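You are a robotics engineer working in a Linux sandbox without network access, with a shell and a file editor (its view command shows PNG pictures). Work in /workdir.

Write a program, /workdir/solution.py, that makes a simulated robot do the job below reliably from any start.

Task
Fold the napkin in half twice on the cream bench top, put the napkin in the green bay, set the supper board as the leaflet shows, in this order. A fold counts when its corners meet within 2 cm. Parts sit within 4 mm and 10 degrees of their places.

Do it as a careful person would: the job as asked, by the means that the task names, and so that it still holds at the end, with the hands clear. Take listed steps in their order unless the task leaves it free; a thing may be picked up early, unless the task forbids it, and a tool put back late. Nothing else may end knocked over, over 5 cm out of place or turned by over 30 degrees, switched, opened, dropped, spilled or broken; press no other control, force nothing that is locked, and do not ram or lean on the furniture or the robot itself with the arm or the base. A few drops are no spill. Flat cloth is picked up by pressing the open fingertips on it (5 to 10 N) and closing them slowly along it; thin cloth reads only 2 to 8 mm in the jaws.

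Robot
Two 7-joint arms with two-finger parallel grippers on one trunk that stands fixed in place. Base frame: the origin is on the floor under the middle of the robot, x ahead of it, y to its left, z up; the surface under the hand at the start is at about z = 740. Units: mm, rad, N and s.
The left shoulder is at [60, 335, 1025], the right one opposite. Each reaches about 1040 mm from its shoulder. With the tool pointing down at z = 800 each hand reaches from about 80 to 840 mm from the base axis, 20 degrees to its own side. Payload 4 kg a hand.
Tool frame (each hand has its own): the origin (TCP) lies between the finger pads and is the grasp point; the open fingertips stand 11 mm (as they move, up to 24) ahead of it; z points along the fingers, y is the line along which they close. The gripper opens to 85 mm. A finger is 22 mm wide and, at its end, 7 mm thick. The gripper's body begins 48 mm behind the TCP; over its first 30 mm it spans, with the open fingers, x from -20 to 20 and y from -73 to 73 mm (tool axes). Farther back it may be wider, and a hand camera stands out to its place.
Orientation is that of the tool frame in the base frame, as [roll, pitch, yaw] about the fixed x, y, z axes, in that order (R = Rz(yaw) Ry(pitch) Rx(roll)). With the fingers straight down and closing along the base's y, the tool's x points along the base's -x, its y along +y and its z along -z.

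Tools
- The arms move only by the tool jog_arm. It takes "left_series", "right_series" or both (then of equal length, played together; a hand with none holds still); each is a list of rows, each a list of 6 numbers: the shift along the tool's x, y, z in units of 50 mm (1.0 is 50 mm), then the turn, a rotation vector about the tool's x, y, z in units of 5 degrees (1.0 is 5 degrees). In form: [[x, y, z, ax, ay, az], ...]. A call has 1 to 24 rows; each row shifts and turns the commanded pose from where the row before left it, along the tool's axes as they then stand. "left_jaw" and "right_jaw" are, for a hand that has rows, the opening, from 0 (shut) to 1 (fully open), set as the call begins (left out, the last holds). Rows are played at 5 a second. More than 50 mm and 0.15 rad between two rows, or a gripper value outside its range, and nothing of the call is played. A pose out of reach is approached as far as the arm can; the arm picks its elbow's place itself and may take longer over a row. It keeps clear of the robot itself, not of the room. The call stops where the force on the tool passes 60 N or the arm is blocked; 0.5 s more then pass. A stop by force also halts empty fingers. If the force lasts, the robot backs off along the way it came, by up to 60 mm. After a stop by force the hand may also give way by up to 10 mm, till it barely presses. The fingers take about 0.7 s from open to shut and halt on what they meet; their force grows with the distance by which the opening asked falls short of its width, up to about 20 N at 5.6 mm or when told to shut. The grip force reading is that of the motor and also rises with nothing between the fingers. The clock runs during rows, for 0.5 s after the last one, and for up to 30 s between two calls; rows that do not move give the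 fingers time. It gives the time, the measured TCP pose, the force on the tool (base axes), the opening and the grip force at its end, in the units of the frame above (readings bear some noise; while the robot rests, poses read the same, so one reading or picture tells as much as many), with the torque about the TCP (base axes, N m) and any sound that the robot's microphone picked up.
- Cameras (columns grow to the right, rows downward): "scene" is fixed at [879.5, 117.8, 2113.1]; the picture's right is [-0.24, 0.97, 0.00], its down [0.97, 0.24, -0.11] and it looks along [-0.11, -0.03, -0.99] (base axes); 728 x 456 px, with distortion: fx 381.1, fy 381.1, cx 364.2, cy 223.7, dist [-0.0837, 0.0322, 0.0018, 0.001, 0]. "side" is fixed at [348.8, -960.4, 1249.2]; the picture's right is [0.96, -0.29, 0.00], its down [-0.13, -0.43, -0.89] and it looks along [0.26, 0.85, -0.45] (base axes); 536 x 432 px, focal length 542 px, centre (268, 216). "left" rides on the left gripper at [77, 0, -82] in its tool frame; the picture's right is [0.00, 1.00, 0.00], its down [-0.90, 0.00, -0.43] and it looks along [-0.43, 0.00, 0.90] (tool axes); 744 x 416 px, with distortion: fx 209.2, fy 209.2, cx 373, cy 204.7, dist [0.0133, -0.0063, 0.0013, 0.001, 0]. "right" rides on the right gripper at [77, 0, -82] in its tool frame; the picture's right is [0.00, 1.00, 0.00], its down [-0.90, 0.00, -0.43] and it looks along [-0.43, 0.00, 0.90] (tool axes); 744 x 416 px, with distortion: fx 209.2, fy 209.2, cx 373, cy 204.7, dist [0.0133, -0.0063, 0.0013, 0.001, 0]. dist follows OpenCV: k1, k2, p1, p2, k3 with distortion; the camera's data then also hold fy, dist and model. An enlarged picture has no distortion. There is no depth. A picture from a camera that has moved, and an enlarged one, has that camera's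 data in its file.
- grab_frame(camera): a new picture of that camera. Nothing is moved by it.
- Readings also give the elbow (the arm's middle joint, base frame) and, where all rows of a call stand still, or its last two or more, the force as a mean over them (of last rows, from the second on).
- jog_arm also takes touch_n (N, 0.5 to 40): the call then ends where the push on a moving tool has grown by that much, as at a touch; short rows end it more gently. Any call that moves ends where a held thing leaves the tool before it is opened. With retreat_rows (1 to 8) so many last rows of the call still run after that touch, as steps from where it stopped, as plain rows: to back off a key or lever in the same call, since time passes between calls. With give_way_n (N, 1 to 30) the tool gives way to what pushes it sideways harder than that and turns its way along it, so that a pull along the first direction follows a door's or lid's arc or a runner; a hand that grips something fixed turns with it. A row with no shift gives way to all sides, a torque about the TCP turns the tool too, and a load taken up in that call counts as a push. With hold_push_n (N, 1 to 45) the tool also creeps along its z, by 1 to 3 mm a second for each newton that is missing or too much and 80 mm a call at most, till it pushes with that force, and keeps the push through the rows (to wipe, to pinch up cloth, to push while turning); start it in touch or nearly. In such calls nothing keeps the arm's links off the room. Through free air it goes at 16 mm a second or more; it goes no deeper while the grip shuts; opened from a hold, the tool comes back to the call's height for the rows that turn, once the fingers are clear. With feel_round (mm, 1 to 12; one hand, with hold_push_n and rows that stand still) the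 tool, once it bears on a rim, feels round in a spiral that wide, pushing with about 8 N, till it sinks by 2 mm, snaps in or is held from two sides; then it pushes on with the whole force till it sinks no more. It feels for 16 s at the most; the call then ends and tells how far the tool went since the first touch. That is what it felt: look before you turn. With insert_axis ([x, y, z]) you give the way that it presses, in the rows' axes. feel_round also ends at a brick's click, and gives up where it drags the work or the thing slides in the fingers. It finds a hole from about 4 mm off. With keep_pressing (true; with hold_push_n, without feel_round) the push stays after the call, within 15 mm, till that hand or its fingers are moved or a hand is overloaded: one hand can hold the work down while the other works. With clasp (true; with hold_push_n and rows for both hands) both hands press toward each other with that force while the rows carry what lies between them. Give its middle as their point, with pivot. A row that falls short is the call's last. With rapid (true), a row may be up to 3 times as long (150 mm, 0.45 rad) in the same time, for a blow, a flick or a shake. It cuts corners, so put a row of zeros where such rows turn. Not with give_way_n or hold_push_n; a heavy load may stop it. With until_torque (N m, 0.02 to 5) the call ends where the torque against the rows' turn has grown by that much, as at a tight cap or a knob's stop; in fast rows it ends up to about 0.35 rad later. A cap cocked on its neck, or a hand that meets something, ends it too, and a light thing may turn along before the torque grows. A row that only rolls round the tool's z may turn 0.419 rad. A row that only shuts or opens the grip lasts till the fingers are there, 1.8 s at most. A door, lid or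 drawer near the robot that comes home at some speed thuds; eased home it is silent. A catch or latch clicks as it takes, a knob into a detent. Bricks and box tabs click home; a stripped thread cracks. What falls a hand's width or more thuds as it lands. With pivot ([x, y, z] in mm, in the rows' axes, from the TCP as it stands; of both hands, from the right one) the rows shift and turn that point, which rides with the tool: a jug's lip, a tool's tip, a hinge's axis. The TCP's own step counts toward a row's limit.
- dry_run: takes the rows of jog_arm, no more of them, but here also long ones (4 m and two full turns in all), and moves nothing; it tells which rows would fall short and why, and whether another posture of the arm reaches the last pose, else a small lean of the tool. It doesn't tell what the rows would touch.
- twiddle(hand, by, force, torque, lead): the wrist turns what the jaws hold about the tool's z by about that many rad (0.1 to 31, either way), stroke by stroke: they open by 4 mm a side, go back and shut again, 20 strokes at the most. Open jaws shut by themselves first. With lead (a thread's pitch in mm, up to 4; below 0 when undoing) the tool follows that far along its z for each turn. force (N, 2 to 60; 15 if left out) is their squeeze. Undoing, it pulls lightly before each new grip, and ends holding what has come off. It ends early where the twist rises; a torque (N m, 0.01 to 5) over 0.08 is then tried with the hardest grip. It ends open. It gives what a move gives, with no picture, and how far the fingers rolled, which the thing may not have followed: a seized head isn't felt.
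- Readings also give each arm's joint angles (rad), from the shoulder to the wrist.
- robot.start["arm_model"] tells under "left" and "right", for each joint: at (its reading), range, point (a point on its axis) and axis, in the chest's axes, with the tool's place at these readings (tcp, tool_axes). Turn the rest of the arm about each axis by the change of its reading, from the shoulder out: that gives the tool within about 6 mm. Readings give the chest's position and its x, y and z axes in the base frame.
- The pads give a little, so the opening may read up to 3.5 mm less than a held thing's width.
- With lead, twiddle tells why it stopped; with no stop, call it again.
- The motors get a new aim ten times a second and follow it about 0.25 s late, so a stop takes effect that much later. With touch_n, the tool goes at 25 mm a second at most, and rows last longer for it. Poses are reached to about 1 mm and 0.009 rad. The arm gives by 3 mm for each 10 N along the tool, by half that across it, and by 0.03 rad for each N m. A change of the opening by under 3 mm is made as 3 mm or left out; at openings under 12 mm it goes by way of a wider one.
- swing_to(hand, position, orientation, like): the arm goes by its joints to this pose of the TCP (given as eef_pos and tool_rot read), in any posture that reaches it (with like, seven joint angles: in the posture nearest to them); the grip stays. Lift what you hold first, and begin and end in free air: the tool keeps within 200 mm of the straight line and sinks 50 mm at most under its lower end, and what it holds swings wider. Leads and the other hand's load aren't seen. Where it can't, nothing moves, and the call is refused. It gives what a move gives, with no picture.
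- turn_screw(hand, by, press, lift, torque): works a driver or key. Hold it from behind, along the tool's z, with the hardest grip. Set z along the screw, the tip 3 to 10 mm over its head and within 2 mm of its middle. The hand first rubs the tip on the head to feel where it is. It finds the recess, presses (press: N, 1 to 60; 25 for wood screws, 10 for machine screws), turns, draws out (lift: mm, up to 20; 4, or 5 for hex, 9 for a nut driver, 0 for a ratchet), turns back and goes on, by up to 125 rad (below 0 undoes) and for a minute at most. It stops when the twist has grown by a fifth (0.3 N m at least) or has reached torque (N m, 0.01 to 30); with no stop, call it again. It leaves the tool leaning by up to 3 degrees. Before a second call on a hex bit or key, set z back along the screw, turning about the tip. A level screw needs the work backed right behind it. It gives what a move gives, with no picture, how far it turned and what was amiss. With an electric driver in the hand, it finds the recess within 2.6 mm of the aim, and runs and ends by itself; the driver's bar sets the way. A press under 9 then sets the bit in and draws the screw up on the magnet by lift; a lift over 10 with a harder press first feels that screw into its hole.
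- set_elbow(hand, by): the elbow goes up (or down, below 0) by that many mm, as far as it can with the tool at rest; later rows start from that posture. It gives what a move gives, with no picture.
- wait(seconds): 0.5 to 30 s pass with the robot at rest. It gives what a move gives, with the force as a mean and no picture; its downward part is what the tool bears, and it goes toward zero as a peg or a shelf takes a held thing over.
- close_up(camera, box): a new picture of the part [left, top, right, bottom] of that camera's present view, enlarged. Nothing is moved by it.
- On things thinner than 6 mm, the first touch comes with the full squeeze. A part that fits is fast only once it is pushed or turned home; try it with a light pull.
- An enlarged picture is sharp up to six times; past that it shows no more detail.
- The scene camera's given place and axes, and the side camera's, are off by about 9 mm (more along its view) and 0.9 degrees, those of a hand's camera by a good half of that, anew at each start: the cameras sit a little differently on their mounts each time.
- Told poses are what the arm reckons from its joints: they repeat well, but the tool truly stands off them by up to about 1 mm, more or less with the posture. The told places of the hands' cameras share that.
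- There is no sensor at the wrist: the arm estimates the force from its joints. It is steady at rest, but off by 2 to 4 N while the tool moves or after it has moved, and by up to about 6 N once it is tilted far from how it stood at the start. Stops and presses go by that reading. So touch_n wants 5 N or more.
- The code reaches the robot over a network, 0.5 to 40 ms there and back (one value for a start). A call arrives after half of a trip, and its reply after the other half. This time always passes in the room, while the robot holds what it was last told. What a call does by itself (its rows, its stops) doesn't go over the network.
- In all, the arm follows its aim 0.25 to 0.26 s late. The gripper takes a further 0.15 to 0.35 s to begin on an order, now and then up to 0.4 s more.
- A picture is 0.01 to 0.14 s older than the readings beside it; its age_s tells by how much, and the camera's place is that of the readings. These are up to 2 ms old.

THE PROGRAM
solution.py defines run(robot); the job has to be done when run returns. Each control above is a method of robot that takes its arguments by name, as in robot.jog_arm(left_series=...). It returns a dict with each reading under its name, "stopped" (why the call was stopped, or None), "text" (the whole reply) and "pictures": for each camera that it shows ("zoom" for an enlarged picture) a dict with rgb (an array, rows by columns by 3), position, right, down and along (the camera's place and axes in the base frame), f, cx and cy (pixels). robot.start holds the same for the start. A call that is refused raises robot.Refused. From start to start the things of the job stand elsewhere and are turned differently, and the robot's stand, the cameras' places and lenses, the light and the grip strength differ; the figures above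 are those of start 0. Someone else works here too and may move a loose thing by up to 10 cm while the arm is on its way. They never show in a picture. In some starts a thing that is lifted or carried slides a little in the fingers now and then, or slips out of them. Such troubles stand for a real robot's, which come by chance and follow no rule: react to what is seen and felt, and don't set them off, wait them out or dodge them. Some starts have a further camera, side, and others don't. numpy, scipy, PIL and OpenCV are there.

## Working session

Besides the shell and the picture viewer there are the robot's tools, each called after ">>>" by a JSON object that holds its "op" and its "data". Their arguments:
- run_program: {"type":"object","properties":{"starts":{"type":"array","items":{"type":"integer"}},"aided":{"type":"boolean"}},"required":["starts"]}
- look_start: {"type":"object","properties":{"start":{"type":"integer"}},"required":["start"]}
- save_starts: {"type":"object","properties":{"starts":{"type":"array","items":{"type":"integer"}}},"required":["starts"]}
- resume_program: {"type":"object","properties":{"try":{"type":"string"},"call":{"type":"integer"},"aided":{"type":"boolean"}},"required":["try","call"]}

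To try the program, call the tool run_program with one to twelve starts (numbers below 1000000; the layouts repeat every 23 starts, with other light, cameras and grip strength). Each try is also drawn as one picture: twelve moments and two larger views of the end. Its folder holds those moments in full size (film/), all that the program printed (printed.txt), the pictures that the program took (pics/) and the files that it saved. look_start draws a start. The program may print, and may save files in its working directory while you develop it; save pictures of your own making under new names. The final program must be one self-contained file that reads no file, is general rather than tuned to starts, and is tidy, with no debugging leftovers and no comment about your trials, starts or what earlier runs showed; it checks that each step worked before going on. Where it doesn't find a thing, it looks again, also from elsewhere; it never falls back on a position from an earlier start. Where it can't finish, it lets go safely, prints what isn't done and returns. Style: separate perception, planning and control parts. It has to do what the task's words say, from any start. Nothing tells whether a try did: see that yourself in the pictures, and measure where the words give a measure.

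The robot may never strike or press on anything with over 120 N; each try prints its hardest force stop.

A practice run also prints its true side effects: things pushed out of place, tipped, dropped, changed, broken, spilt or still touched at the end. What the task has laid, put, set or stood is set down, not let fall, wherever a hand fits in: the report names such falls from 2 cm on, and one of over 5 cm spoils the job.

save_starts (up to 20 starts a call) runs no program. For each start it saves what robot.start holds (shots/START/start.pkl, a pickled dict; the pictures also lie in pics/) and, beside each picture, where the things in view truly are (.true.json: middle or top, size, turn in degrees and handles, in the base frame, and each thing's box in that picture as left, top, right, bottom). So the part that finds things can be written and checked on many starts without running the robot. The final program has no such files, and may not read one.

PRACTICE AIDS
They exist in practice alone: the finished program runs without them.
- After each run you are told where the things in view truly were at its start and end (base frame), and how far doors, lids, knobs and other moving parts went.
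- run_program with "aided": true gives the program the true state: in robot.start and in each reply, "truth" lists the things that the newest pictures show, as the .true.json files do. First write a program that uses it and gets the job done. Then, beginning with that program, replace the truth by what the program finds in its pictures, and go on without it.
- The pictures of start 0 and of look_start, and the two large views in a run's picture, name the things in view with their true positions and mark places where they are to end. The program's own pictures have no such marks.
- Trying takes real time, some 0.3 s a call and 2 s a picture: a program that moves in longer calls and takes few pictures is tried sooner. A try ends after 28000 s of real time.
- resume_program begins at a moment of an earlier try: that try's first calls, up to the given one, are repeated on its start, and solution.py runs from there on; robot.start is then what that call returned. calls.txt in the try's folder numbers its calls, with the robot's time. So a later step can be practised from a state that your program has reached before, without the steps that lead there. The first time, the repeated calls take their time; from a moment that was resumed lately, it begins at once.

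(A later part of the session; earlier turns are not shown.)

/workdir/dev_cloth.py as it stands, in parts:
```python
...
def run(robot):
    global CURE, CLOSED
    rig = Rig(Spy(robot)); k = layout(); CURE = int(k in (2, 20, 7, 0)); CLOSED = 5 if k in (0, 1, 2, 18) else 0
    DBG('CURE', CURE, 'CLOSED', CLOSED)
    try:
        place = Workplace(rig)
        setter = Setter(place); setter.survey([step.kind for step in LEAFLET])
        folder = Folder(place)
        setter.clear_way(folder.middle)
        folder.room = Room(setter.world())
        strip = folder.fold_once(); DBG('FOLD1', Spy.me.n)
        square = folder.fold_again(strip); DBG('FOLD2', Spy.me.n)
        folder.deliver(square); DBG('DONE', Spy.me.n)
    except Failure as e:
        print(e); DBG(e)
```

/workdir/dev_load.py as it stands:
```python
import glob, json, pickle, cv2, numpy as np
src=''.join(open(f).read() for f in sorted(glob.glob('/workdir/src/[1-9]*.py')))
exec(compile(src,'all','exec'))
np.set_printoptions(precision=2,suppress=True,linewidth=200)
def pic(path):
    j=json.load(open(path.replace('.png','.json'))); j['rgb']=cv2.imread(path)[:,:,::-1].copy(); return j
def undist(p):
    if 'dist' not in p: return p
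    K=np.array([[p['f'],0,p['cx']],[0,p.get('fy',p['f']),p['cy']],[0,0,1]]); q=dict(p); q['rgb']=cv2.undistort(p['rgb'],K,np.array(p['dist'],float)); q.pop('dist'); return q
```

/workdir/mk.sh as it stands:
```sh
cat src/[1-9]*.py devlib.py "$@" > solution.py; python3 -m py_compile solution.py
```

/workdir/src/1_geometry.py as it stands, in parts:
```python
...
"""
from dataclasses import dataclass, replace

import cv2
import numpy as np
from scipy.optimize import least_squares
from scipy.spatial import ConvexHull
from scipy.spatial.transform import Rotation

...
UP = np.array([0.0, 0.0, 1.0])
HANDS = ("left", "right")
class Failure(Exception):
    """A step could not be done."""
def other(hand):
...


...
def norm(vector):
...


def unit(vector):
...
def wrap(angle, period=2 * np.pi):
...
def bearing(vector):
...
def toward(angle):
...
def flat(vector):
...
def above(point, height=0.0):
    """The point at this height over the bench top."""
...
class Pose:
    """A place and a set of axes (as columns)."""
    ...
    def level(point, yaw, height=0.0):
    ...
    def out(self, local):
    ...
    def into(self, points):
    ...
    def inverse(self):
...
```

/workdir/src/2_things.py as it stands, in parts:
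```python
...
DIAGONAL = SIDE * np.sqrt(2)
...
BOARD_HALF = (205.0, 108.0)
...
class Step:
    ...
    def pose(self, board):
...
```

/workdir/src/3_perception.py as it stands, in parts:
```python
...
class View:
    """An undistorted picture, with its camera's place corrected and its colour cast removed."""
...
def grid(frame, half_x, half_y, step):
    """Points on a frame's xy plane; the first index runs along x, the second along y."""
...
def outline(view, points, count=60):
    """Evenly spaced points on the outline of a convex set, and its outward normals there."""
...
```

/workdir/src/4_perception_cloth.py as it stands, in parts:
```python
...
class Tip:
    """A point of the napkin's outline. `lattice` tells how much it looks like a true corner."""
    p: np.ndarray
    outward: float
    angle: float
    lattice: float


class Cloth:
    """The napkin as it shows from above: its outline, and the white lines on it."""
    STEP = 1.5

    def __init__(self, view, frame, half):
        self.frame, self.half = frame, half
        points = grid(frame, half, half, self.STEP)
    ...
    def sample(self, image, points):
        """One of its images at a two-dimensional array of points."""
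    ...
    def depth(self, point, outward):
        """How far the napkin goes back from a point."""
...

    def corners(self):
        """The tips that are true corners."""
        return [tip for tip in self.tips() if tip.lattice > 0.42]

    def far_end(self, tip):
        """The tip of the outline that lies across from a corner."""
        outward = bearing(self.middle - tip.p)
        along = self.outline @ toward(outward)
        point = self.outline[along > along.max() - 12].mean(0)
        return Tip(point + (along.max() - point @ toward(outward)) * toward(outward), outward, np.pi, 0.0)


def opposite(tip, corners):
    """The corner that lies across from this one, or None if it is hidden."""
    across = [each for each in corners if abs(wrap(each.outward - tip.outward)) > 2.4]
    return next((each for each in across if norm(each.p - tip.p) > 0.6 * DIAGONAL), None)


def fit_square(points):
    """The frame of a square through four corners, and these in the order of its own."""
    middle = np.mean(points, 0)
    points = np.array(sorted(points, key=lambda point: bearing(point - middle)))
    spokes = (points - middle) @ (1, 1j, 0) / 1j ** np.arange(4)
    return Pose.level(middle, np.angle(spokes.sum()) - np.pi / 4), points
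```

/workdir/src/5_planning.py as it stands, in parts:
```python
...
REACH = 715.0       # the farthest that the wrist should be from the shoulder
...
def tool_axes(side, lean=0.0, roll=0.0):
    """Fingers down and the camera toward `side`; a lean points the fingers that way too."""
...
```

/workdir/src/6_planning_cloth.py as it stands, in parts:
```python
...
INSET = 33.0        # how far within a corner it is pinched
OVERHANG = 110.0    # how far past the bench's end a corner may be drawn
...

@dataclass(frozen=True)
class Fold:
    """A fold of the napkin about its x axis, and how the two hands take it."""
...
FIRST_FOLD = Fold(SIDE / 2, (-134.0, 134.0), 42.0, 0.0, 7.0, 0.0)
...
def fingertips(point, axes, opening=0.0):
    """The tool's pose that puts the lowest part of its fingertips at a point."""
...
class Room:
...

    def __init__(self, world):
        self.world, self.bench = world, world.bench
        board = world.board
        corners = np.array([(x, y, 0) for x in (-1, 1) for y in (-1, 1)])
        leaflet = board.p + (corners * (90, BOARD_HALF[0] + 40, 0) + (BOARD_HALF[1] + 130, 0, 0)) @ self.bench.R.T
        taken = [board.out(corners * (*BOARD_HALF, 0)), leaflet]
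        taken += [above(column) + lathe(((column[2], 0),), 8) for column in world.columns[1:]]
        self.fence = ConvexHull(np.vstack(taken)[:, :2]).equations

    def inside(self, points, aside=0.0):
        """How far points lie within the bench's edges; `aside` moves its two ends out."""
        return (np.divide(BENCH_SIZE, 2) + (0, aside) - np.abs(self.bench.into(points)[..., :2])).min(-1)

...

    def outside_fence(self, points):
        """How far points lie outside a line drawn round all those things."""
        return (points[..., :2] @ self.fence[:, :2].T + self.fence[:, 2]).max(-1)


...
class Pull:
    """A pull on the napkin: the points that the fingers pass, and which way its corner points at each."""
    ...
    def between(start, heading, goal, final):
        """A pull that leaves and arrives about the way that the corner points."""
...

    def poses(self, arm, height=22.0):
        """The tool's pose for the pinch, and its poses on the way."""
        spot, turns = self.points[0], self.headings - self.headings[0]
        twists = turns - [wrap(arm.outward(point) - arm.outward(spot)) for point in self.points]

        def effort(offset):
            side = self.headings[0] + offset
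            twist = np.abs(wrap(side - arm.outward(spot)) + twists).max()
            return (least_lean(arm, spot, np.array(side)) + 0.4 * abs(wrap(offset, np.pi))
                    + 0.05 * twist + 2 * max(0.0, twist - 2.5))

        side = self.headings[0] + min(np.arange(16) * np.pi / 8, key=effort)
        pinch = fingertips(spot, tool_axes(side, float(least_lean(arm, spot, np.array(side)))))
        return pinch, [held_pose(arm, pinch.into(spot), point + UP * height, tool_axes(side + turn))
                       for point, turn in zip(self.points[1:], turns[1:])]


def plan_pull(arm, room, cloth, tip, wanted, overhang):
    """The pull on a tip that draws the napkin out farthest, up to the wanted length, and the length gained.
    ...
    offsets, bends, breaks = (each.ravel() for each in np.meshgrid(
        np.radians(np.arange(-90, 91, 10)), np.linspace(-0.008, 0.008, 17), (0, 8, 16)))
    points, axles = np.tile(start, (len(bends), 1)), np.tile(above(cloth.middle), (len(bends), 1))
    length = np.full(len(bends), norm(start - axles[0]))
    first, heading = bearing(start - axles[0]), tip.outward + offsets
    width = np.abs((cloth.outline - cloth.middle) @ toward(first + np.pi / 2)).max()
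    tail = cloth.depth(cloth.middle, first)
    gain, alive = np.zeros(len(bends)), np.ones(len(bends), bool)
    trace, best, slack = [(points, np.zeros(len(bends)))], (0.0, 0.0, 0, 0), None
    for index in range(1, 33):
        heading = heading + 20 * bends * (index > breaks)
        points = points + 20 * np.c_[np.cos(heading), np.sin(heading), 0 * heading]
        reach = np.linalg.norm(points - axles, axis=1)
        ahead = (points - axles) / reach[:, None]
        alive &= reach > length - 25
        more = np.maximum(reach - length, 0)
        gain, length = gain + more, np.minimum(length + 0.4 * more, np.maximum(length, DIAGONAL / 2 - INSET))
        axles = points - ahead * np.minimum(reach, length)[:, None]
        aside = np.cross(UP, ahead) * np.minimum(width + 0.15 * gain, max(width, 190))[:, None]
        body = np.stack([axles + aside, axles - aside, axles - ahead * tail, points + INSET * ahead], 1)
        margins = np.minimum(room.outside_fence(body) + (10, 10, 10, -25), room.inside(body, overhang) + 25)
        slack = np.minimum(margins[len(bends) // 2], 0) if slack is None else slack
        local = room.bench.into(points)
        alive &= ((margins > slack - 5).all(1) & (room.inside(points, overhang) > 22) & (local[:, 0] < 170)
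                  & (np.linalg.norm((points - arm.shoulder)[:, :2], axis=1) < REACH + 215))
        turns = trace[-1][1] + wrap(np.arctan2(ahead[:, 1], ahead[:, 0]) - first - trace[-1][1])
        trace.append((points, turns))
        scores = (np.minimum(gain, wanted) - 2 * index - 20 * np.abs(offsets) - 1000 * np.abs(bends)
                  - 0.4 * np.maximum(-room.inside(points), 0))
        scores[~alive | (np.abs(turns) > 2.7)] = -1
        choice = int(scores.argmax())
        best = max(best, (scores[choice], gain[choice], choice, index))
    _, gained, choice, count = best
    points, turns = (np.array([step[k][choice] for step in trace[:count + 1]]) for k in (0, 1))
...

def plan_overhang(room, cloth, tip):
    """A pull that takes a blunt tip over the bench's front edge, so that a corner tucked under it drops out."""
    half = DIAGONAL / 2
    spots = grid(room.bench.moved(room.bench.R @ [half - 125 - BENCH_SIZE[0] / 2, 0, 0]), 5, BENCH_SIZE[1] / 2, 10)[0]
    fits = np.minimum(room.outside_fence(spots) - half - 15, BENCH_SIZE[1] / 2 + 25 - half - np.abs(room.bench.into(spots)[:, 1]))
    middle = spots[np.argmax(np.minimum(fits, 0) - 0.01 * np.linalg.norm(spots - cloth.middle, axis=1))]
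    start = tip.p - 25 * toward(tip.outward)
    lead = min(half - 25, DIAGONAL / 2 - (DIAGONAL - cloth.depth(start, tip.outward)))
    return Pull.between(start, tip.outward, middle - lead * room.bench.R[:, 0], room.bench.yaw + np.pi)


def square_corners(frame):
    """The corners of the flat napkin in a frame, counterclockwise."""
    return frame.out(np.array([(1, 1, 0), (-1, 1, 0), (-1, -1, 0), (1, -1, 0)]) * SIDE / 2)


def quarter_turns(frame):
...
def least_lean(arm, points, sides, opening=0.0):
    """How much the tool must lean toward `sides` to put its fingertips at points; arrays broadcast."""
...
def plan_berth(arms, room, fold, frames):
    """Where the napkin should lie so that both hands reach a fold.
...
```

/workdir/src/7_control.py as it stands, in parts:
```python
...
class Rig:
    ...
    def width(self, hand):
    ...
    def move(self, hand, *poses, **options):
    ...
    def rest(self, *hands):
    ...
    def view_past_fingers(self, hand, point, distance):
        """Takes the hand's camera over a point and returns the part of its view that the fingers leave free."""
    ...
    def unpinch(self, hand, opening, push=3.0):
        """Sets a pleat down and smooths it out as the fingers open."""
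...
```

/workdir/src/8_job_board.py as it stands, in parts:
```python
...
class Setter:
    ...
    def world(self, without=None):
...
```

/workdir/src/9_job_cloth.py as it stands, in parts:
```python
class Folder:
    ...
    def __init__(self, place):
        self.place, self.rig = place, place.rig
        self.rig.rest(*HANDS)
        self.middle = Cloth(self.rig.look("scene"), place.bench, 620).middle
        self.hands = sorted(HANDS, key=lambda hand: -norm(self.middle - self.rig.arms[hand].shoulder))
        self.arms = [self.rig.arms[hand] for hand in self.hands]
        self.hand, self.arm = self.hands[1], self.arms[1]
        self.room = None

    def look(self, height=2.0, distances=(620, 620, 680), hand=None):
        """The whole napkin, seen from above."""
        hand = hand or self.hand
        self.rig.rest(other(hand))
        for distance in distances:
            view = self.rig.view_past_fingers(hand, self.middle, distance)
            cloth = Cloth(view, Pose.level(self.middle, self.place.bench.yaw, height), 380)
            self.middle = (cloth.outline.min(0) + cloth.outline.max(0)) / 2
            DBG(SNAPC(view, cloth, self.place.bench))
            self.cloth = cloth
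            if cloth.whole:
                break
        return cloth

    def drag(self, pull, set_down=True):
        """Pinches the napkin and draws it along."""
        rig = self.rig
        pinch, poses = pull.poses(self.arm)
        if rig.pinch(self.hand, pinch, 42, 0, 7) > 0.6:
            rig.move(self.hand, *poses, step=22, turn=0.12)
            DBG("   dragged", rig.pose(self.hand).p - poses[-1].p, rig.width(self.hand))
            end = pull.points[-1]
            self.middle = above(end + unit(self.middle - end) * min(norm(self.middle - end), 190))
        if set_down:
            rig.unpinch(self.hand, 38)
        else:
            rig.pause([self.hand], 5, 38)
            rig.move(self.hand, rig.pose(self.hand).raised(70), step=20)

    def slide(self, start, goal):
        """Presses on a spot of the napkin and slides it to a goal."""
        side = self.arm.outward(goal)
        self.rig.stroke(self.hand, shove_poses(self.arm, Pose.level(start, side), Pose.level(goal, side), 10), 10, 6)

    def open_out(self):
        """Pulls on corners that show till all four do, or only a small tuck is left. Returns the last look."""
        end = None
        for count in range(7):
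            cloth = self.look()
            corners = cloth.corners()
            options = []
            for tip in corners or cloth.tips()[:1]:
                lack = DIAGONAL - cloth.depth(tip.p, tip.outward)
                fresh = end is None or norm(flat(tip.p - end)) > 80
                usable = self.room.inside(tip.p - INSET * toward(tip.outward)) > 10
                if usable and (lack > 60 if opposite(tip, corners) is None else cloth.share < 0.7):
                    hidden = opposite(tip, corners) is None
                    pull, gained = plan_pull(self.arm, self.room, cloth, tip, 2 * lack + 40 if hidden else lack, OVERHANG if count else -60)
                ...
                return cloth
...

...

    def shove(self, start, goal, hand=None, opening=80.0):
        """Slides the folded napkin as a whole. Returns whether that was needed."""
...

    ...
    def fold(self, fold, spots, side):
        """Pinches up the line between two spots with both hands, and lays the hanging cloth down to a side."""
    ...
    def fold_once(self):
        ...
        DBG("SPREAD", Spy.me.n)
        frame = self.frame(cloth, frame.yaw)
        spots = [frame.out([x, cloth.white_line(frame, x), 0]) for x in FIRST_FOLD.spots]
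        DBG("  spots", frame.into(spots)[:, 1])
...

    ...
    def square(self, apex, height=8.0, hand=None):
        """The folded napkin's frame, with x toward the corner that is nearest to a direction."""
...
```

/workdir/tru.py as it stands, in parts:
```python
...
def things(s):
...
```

View /workdir/v/m.png

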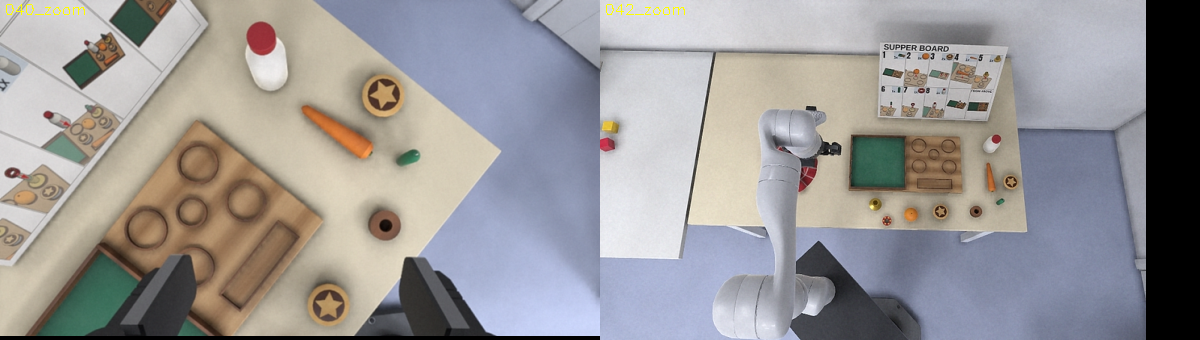

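```bash
cd /workdir; python3 - <<'E'
p='src/4_perception_cloth.py'; s=open(p).read()
s=s.replace('''    lattice: float


class Cloth''','''    lattice: float

    @property
    def true(self):
        """A corner shows its cell if it lies flat, and is sharper than any fold's end if it is pleated."""
        return self.lattice > 0.42 or self.angle < 1.3


class Cloth''')
i=s.index('    def corners(self):')
s=s[:i]+'''    def corners(self):
        """The four points of the outline that span the most, counterclockwise."""
        tips = self.tips()
        hull = cv2.convexHull(self.outline[:, :2].astype(np.float32), returnPoints=False)[:, 0]
        points = [tip.p for tip in tips]
        for point in self.outline[hull]:
            if all(norm(point - each) > 30 for each in points):
                points.append(point)
        tips += [Tip(point, bearing(point - self.middle), np.pi, 0.0) for point in points[len(tips):]]

        def span(four):
            area = np.cross(four[2].p - four[0].p, four[3].p - four[1].p)[2]
            return area * (1 + 0.1 * sum(tip.true for tip in four))

        return list(max(combinations(sorted(tips, key=lambda tip: bearing(tip.p - self.middle)), 4), key=span))


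def fit_square(corners):
    """The frame of the flat napkin that fits its four corners; one of them may well be out of place."""
    points = np.array([tip.p for tip in corners]) @ (1, 1j, 0)
    spokes = DIAGONAL / 2 * 1j ** (np.arange(4) + 0.5)
    trust = np.array([1.0 if tip.true else 0.4 for tip in corners])
    weights = trust
    for _ in range(8):
        middle, offset = np.average(points, weights=weights), np.average(spokes, weights=weights)
        yaw = np.angle(weights @ ((points - middle) * np.conj(spokes - offset)))
        middle -= offset * np.exp(1j * yaw)
        misses = np.abs(points - middle - spokes * np.exp(1j * yaw))
        weights = trust / (1 + (misses / (8 + np.sort(misses)[2])) ** 4)
    return Pose.level((middle.real, middle.imag), yaw)


'''
open(p,'w').write(s)
p='src/1_geometry.py'; s=open(p).read()
s=s.replace("from dataclasses import dataclass, replace\n","from dataclasses import dataclass, replace\nfrom itertools import combinations\n").replace("from scipy.spatial import ConvexHull\n","")
open(p,'w').write(s)

p='src/6_planning_cloth.py'; s=open(p).read()
a=s.index('    def __init__(self, world):'); b=s.index('    def inside(')
s=s[:a]+'''    def __init__(self, world):
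        self.world, self.bench = world, world.bench

'''+s[b:]
a=s.index('    def outside_fence('); b=s.index('@dataclass\nclass Pull')
s=s[:a]+'''    def free_end(self, points, near, aside=0.0):
        """How far points lie within the end of the bench, near a given point, that nothing stands on."""
        columns, board = self.world.columns[1:], self.world.board
        way = self.bench.R[:, 1] * np.sign((near - board.p) @ self.bench.R[:, 1])
        limit = max(board.p @ way + BOARD_HALF[0] + 40, np.max(columns[:, :2] @ way[:2] + columns[:, 2]))
        return np.minimum(points @ way - limit, self.inside(points, aside))


'''+s[b:]
s=s.replace('''    trace, best, slack = [(points, np.zeros(len(bends)))], (0.0, 0.0, 0, 0), None
''','''    trace, best = [(points, np.zeros(len(bends)))], (0.0, 0.0, 0, 0)

    def margins(ahead):
        aside = np.cross(UP, ahead) * np.minimum(width + 0.15 * gain, max(width, 190))[:, None]
        body = np.stack([axles + aside, axles - aside, axles - ahead * tail, points + INSET * ahead, points], 1)
        return room.free_end(body, cloth.middle, overhang) + (15, 15, 15, -20, -50)

    slack = np.minimum(margins(np.tile(toward(first), (len(bends), 1))), 0)
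''')
a=s.index("        aside = np.cross(UP, ahead) * np.minimum(width + 0.15 * gain, max(width, 190))[:, None]\n        body = np.stack([axles + aside, axles - aside, axles - ahead * tail, points + INSET * ahead], 1)"); b=s.index("        turns = trace[-1][1] + wrap(")
s=s[:a]+'''        alive &= ((margins(ahead) > slack - 8).all(1) & (room.bench.into(points)[:, 0] < 200)
                  & (np.linalg.norm((points - arm.shoulder)[:, :2], axis=1) < REACH + 230))
'''+s[b:]
a=s.index('def plan_overhang('); b=s.index('def square_corners')
s=s[:a]+'''def plan_opening(arm, room, cloth, last):
    """The pull that is likeliest to open the napkin further. `last` is where the one before ended, if any."""
    tips = [tip for tip in cloth.tips() if room.inside(tip.p - INSET * toward(tip.outward), OVERHANG + 40) > 10]
    options = [(0.0, None)]
    for tip in tips[:6]:
        lack = DIAGONAL - cloth.depth(tip.p, tip.outward)
        hidden = not any(each.true and abs(wrap(each.outward - tip.outward)) > 2.4
                         and norm(each.p - tip.p) > 0.6 * DIAGONAL for each in tips)
        pull, gained = plan_pull(arm, room, cloth, tip, 2 * lack + 40 if hidden else lack, -25 if last is None else OVERHANG)
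        trust = 1.0 if tip.lattice > 0.55 else 0.7 if tip.true else 0.2
        fresh = last is None or norm(flat(tip.p - last)) > 80
        options.append((gained * trust * (1.0 if fresh else 0.25), pull))
    return max(options, key=lambda option: option[0])[1]


def plan_lift(tip, depth):
    """A pull that lifts a tip till the corner tucked under it hangs free, and lays it down again."""
    outward = toward(tip.outward)
    spot, height = above(tip.p - (depth + 22) * outward), 2 * depth + 30
    shifts = height * np.array([(0, 0), (0.2, 1), (0, 0.85), (-0.4, 0.45), (-0.7, 0)])
    return Pull(spot + shifts @ [outward, UP], np.full(len(shifts), tip.outward))


'''+s[b:]
s=s.replace('''    def poses(self, arm, height=22.0):
        """The tool's pose for the pinch, and its poses on the way."""
        spot, turns = self.points[0], self.headings - self.headings[0]''','''    def poses(self, arm, inward=0.0, height=22.0):
        """The tool's pose for the pinch, `inward` from the first point, and its poses on the way."""
        spot, turns = self.points[0], self.headings - self.headings[0]''')
s=s.replace("        pinch = fingertips(spot, tool_axes(side, float(least_lean(arm, spot, np.array(side)))))\n","        grasp = spot - inward * toward(self.headings[0])\n        pinch = fingertips(grasp, tool_axes(side, float(least_lean(arm, grasp, np.array(side)))))\n")
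open(p,'w').write(s)

p='src/9_job_cloth.py'; s=open(p).read()
s=s.replace('''        self.rig.rest(*HANDS)
        self.middle = Cloth(self.rig.look("scene"), place.bench, 620).middle
''','''        self.middle = self.find()
''')
s=s.replace('''    def look(self, height''','''    def find(self):
        """Where the napkin lies, as the scene camera shows it, or else a hand's over either end of the bench."""
        rig, bench = self.rig, self.place.bench
        for end in (None, 330, -330, 0):
            if end is None:
                rig.rest(*HANDS)
                view = rig.look("scene")
            else:
                point = bench.out([-120, end, 0])
                hand = min(HANDS, key=lambda each: norm(point - rig.arms[each].shoulder))
                rig.rest(other(hand))
                view = rig.view_past_fingers(hand, point, 620)
            try:
                return Cloth(view, bench, 620).middle
            except Failure:
                continue
        raise Failure("the napkin was not found")

    def look(self, height''')
a=s.index('    def drag('); b=s.index('    def slide(')
s=s[:a]+'''    def drag(self, pull):
        """Pinches the napkin and draws it along."""
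        rig = self.rig
        for inward, opening in ((0, 42), (12, 54)):
            pinch, poses = pull.poses(self.arm, inward)
            if rig.pinch(self.hand, pinch, opening, 0, 7) > 0.6:
                rig.move(self.hand, *poses, step=22, turn=0.12)
                DBG("   dragged", rig.pose(self.hand).p - poses[-1].p, rig.width(self.hand))
                end = pull.points[-1]
                self.middle = above(end + unit(self.middle - end) * min(norm(self.middle - end), 190))
                break
        rig.unpinch(self.hand, opening - 4)

'''+s[b:]
a=s.index('    def open_out('); b=s.index('    def shove(')
s=s[:a]+'''    def draw_corner(self, tip, goal, outward):
        """Takes a corner to a goal."""
        if norm(goal - above(tip.p)) > 70:
            self.drag(Pull.between(tip.p - INSET * toward(tip.outward), tip.outward, goal - INSET * outward, bearing(outward)))
        else:
            self.slide(tip.p - 24 * toward(tip.outward), goal - 18 * outward)

    def spread(self):
        """Lays the napkin out flat where both hands can fold it. Returns the last look and the frame of the fold.

        It is pulled open till its corners show; then these are drawn out to a square. A corner that
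        stays short of its place after two tries is tucked under.
        """
        last, tried = None, []
        for _ in range(ROUNDS):
            cloth = self.look()
            corners = cloth.corners()
            frame, true = fit_square(corners), sum(tip.true for tip in corners)
            points = np.array([above(tip.p) for tip in corners])
            lacks = np.linalg.norm(square_corners(frame) - points, axis=1)
            DBG("  corners", "".join("T" if tip.true else "-" for tip in corners), np.round([np.degrees(tip.angle) for tip in corners]), lacks.round())
            if cloth.share < (0.55 if true == 4 else 0.68 if true == 3 else 0.76) or (true < 4 and lacks.max() > 120):
                pull = plan_opening(self.arm, self.room, cloth, last)
                if pull is not None:
                    self.drag(pull)
                    last, tried = pull.points[-1], []
                    continue
            start, goal = plan_berth(self.arms, self.room, FIRST_FOLD, quarter_turns(frame))
            goals = square_corners(goal @ start.inverse() @ frame)
            spokes = (goals - goal.p) / (DIAGONAL / 2)
            misses = np.linalg.norm(goals - points, axis=1)
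            settled = np.abs(goals - square_corners(frame)).max() < 15
            spent = np.array([sum(each @ spoke > 0.7 for each in tried) >= 2 for spoke in spokes])
            usable = self.room.inside(points - 24 * spokes, OVERHANG + 40) > 8
            scores = np.where(usable & ~(spent & settled) & (misses > 10), 500 + misses + 2 * ((goals - points) * spokes).sum(1), 0)
            index = int(scores.argmax())
            if scores[index] > 0:
                DBG("  draw", index, misses.round(), settled)
                self.draw_corner(corners[index], goals[index], spokes[index])
                tried += [spokes[index]] * settled
            elif lacks.max() < TUCK and cloth.share > 0.87:
                return cloth, goal
            else:
                index, tried = int(lacks.argmax()), []
                DBG("  lift", index)
                along = cloth.outline @ spokes[index]
                tip = replace(corners[index], p=cloth.outline[along > along.max() - 10].mean(0), outward=bearing(spokes[index]))
                self.drag(plan_lift(tip, np.clip(goals[index] @ spokes[index] - along.max(), 30, 70)))
        raise Failure("the napkin could not be spread out")

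'''+s[b:]
s=s.replace("        frame = self.frame(cloth, frame.yaw)\n        spots","        spots")
s="ROUNDS = 24         # moves that spreading the napkin may take\nTUCK = 75.0         # a corner may be this short of its place; it drops out as the napkin is lifted\n\n\n"+s
open(p,'w').write(s)
p='dev_cloth.py'; s=open(p).read()
s=s.replace("CURE = int(k in (2, 20, 7, 0)); ","CURE = 0; ")
open(p,'w').write(s)
E
grep -n "outside_fence\|\.fence\|opposite(\|far_end" src/*.py
cat > t24.py <<'E'
# offline: corners()/fit_square on the looks of earlier runs
from dev_load import *
import sys,re,os
def DBG(*a): pass
import dev_load; dev_load.DBG=DBG
from tru import things
ims=[]
for d in sys.argv[1:]:
    s=int(d.split('start')[1]); T=things(s); g=lambda n:[t for t in T if t['name']==n]
    b=g('cream bench top')[0]; bench=Pose.level(b['top'],np.radians(b['yaw']+90))
    L=[l for l in open(f'runs/{d}/log.txt') if re.match(r'o\d\d ',l)]
    F=sorted(glob.glob(f'runs/{d}/pics/*_zoom.png'))[-len(L):]
    for l,f in zip(L,F):
        C=bench.out(np.array([[float(x) for x in w.split(',')] for w in l.split('|')[1].split()[:4]]))
        v=View(pic(f),np.zeros(6),(0,0))
        pts=grid(Pose.level(bench.out([100,400,0]),0),150,150,10); r=v.sample(v.red,pts); y=v.sample(v.yellow,pts); ok=r<np.nanpercentile(r,30)
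        v=View(pic(f),np.zeros(6),(np.nanmedian(r[ok])-0.05,np.nanmedian(y[ok])-0.2))
        try: c=Cloth(v,Pose.level(C.mean(0),bench.yaw,2),380)
        except Failure: continue
        cs=c.corners(); fr=fit_square(cs); lacks=np.linalg.norm(square_corners(fr)-[above(t.p) for t in cs],axis=1)
        print(d[4:],l[:3],'%.2f'%c.share,' '.join('%s%3d/%2d d%3d l%3d |'%('T' if t.true else '-',np.degrees(t.angle),100*t.lattice,min(norm(flat(t.p-q)) for q in C),k) for t,k in zip(cs,lacks)))
E
python3 t24.py 049_start0 049_start2 049_start3 049_start5 2>&1 | cut -c1-130
```

```text
start0 o00 0.33 -135/ 5 d137 l138 | -104/35 d 18 l137 | -125/-1 d 68 l 97 | T 87/80 d 14 l 59 |
start0 o01 0.57 T 85/65 d 19 l 19 | -129/ 0 d 46 l193 | - 83/41 d 22 l 69 | T 90/70 d 16 l  8 |
start0 o02 0.55 T 61/ 0 d 15 l 29 | T 87/51 d 20 l184 | -108/18 d 19 l 85 | T 87/72 d 16 l  8 |
start0 o03 0.86 T 94/53 d 15 l  6 | T 91/70 d 21 l  2 | T 85/70 d 16 l  4 | -101/10 d 28 l 66 |
start0 o04 0.38 -108/23 d  7 l137 | T 90/79 d 21 l 53 | T 96/44 d 12 l 73 | -133/-4 d 68 l139 |
start0 o05 0.43 T 91/76 d 22 l 55 | T 57/-11 d 16 l 65 | - 96/25 d 18 l129 | T 86/64 d 15 l 31 |
start0 o06 0.45 T 91/76 d 21 l 56 | T 71/22 d 18 l 68 | T 96/52 d 17 l129 | T 60/ 0 d 14 l 15 |
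start0 o07 0.81 T 90/72 d 18 l  4 | T 83/65 d 22 l 51 | T 71/ 1 d 24 l 12 | T 82/65 d 16 l  9 |
start0 o08 0.63 T 90/71 d 19 l 12 | T 83/65 d 21 l 54 | -120/ 0 d 71 l137 | T 84/56 d 15 l 47 |
start0 o09 0.61 T 65/30 d 16 l  8 | T 85/72 d 21 l 59 | - 89/ 4 d 28 l107 | T 82/71 d 15 l 39 |
start0 o10 0.85 -107/-4 d 31 l 48 | T 81/68 d 22 l  9 | T 47/-2 d 20 l 26 | T 80/68 d 17 l 20 |
start0 o11 0.67 T 85/68 d 19 l 26 | T 81/72 d 22 l 10 | T 93/52 d 20 l 37 | -119/17 d 69 l156 |
start0 o12 0.68 T 83/67 d 19 l  7 | T 84/71 d 20 l 12 | T 61/ 0 d 27 l  8 | -116/ 0 d 13 l131 |
start0 o13 0.68 -101/ 3 d 19 l109 | T 82/67 d 18 l 10 | T 45/-2 d 17 l 16 | - 83/17 d 16 l 44 |
start2 o00 0.31 -129/23 d123 l144 | -106/ 5 d 35 l156 | -117/-4 d 76 l 90 | T 94/84 d  8 l 59 |
start2 o01 0.60 T 86/69 d 16 l 31 | -136/-3 d 62 l171 | T 68/36 d 16 l 39 | T 92/71 d 10 l 12 |
start2 o02 0.85 T 89/69 d 16 l 15 | - 92/19 d 53 l 52 | T 83/65 d 12 l 10 | - 94/-2 d 14 l 14 |
start2 o03 0.66 T 89/70 d 15 l 10 | -100/ 0 d 68 l 66 | -137/ 2 d 48 l133 | T 92/70 d 12 l  6 |
start2 o04 0.68 -111/-3 d 24 l 48 | - 94/22 d 30 l 73 | -113/-2 d 74 l 69 | -106/ 6 d  8 l 40 |
start2 o05 0.75 T 91/61 d 11 l  5 | T 92/59 d  9 l 12 | - 79/-5 d 41 l 56 | -118/ 1 d 96 l101 |
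start2 o06 0.71 T 93/47 d 10 l 34 | -105/ 8 d 11 l 20 | T 90/59 d  5 l 16 | T 93/56 d 12 l129 |
start2 o07 0.91 -103/ 7 d 14 l 14 | T 92/70 d 12 l 11 | T 62/-5 d 28 l 14 | T102/57 d 12 l 11 |
start2 o08 0.65 -105/10 d 15 l 80 | T 89/62 d 11 l  9 | T 82/53 d 16 l 22 | -137/-2 d  9 l144 |
start2 o09 0.59 - 83/21 d 12 l 40 | T 84/56 d  7 l 10 | -124/ 6 d  7 l 75 | -104/10 d 27 l 87 |
start2 o10 0.66 -105/ 8 d  9 l 42 | T 88/68 d  7 l  6 | - 89/ 9 d 14 l 63 | -110/14 d 13 l112 |
start2 o11 0.66 T 53/ 5 d 15 l 33 | T 93/50 d  9 l  2 | T 92/59 d  8 l 22 | -103/16 d 25 l111 |
start2 o12 0.66 T 53/ 3 d 15 l  8 | T 92/48 d 10 l 11 | T 53/-1 d 26 l 10 | -103/13 d 24 l100 |
start2 o13 0.71 T 68/11 d 14 l 50 | T 93/64 d  5 l 10 | T 88/69 d 10 l 28 | T 69/28 d 17 l 45 |
start2 o14 0.86 -101/ 6 d 11 l  8 | T 90/63 d 10 l  5 | - 75/16 d 15 l 16 | - 89/ 3 d 34 l 32 |
start2 o15 0.58 -104/13 d 15 l 44 | T 90/60 d  8 l  6 | - 96/25 d 17 l 69 | -118/-2 d 84 l154 |
start2 o16 0.54 - 86/ 0 d 10 l 13 | T 90/65 d  7 l 27 | -121/ 8 d 77 l163 | -107/13 d 16 l 81 |
start2 o17 0.58 - 96/ 6 d 10 l 37 | T 93/58 d 15 l  6 | - 80/23 d 16 l 60 | -180/ 0 d 86 l160 |
start2 o18 0.53 -102/ 4 d 17 l 75 | - 84/16 d  9 l 19 | T 89/52 d  9 l 27 | -180/ 0 d 95 l174 |
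start3 o00 0.34 -180/ 0 d109 l137 | -108/ 5 d 34 l144 | -135/ 2 d 53 l 96 | T 90/75 d  9 l 53 |
start3 o01 0.54 T 86/67 d  0 l 49 | -128/ 0 d 77 l203 | T 68/17 d 12 l 18 | T100/45 d 29 l 16 |
start3 o02 0.69 T 87/68 d  2 l 82 | T 88/67 d  4 l 22 | T 91/53 d 18 l 13 | - 84/-5 d 34 l 33 |
start3 o03 0.69 T 88/66 d  2 l 83 | T 90/68 d  6 l 23 | T 91/59 d 16 l 14 | - 81/-2 d 34 l 33 |
start3 o04 0.69 T 86/67 d  2 l 72 | - 86/25 d 19 l 43 | T 90/63 d 15 l 17 | - 78/-9 d 35 l 23 |
start3 o05 0.22 T 66/ 3 d 22 l126 | -180/ 0 d110 l215 | T 65/51 d 12 l 74 | -114/-8 d 19 l 83 |
start3 o06 0.36 T 88/72 d  5 l 13 | T 44/14 d  9 l 19 | -180/ 0 d122 l226 | - 95/ 1 d 46 l102 |
start3 o07 0.37 T 88/69 d  3 l 14 | T 58/36 d 11 l 21 | -180/ 0 d 97 l228 | - 87/ 0 d 47 l107 |
start3 o08 0.37 T 88/68 d  4 l 15 | T 59/36 d 11 l 21 | -180/ 0 d122 l220 | - 92/ 0 d 48 l107 |
start3 o09 0.37 T 88/70 d  4 l 15 | T 59/34 d 10 l 20 | -180/ 0 d122 l220 | - 91/ 1 d 48 l108 |
start3 o10 0.36 T 87/66 d  3 l 17 | T 70/49 d 11 l 24 | -180/ 0 d 92 l221 | - 88/13 d 23 l126 |
start3 o11 0.44 T 86/65 d  2 l 28 | T 48/-18 d  2 l 11 | -180/ 0 d 81 l243 | - 86/ 0 d  6 l 64 |
start3 o12 0.65 T 90/66 d  1 l  8 | -180/ 0 d 32 l 31 | -136/ 0 d 97 l205 | -100/13 d  6 l 16 |
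start5 o00 0.35 -101/21 d 16 l134 | -136/-4 d 55 l 92 | T 80/51 d 17 l 54 | -180/ 0 d145 l143 |
start5 o01 0.60 T 88/70 d 77 l 14 | -124/ 4 d286 l145 | -104/33 d307 l 71 | -101/32 d158 l 44 |
start5 o02 0.71 - 83/ 0 d 37 l 24 | -180/ 0 d 87 l132 | T 81/60 d 32 l  9 | T 90/68 d 43 l  2 |
start5 o03 0.72 T 90/63 d 37 l 28 | - 96/ 3 d 54 l117 | T 85/65 d 82 l 21 | T 71/-3 d 53 l  2 |
```

```bash
cd /workdir; sed -i 's/, bench.into(plan_overhang.*$/)/; s/-60/-25/' t21.py; python3 t21.py 0 1 2 3 5 7 10 15 18 19 20 22 | paste - - | cut -c1-150; sh mk.sh dev_cloth.py; python3 -c "import ast;ast.parse(open('solution.py').read())"; python3 -m pyflakes solution.py 2>/dev/null | head
```

```text
0 0.33   pull 400 302 [[-204, 357], [-139, 477], [-7, 508], [105, 430], [122, 295]] -150	   lean 36
1 0.33   pull 400 345 [[-220, 342], [-159, 465], [-34, 520], [98, 481], [174, 366]] -152	   lean 9
2 0.23   pull 400 342 [[-273, 316], [-213, 419], [-93, 488], [26, 488], [146, 420]] -144	   lean 41
3 0.34   pull 400 335 [[-297, 307], [-223, 401], [-102, 469], [17, 483], [151, 446]] -144	   lean 41
5 0.35   pull 400 222 [[-192, 320], [-238, 359], [-270, 409], [-285, 467], [-283, 527]] -25	   lean 19
7 0.35   pull 400 311 [[-297, 290], [-255, 401], [-149, 489], [-31, 509], [98, 462]] -153	   lean 30
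10 0.34   pull 400 384 [[-249, 270], [-228, 405], [-105, 501], [31, 490], [136, 374]] -153	   lean 39
15 0.35   pull 400 323 [[-260, 294], [-219, 405], [-131, 485], [-17, 516], [117, 481]] -139	   lean 44
18 0.3   pull 400 294 [[-232, 381], [-159, 474], [-26, 508], [83, 462], [152, 343]] -150	   lean 41
19 0.32   pull 400 361 [[-243, 359], [-128, 436], [11, 440], [130, 369], [193, 247]] -152	   lean 33
20 0.31   pull 400 319 [[-211, 316], [-161, 424], [-67, 496], [50, 518], [180, 471]] -139	   lean 19
22 0.3   pull 400 348 [[-249, 302], [-215, 435], [-104, 515], [33, 505], [131, 409]] -152	   lean 38
```

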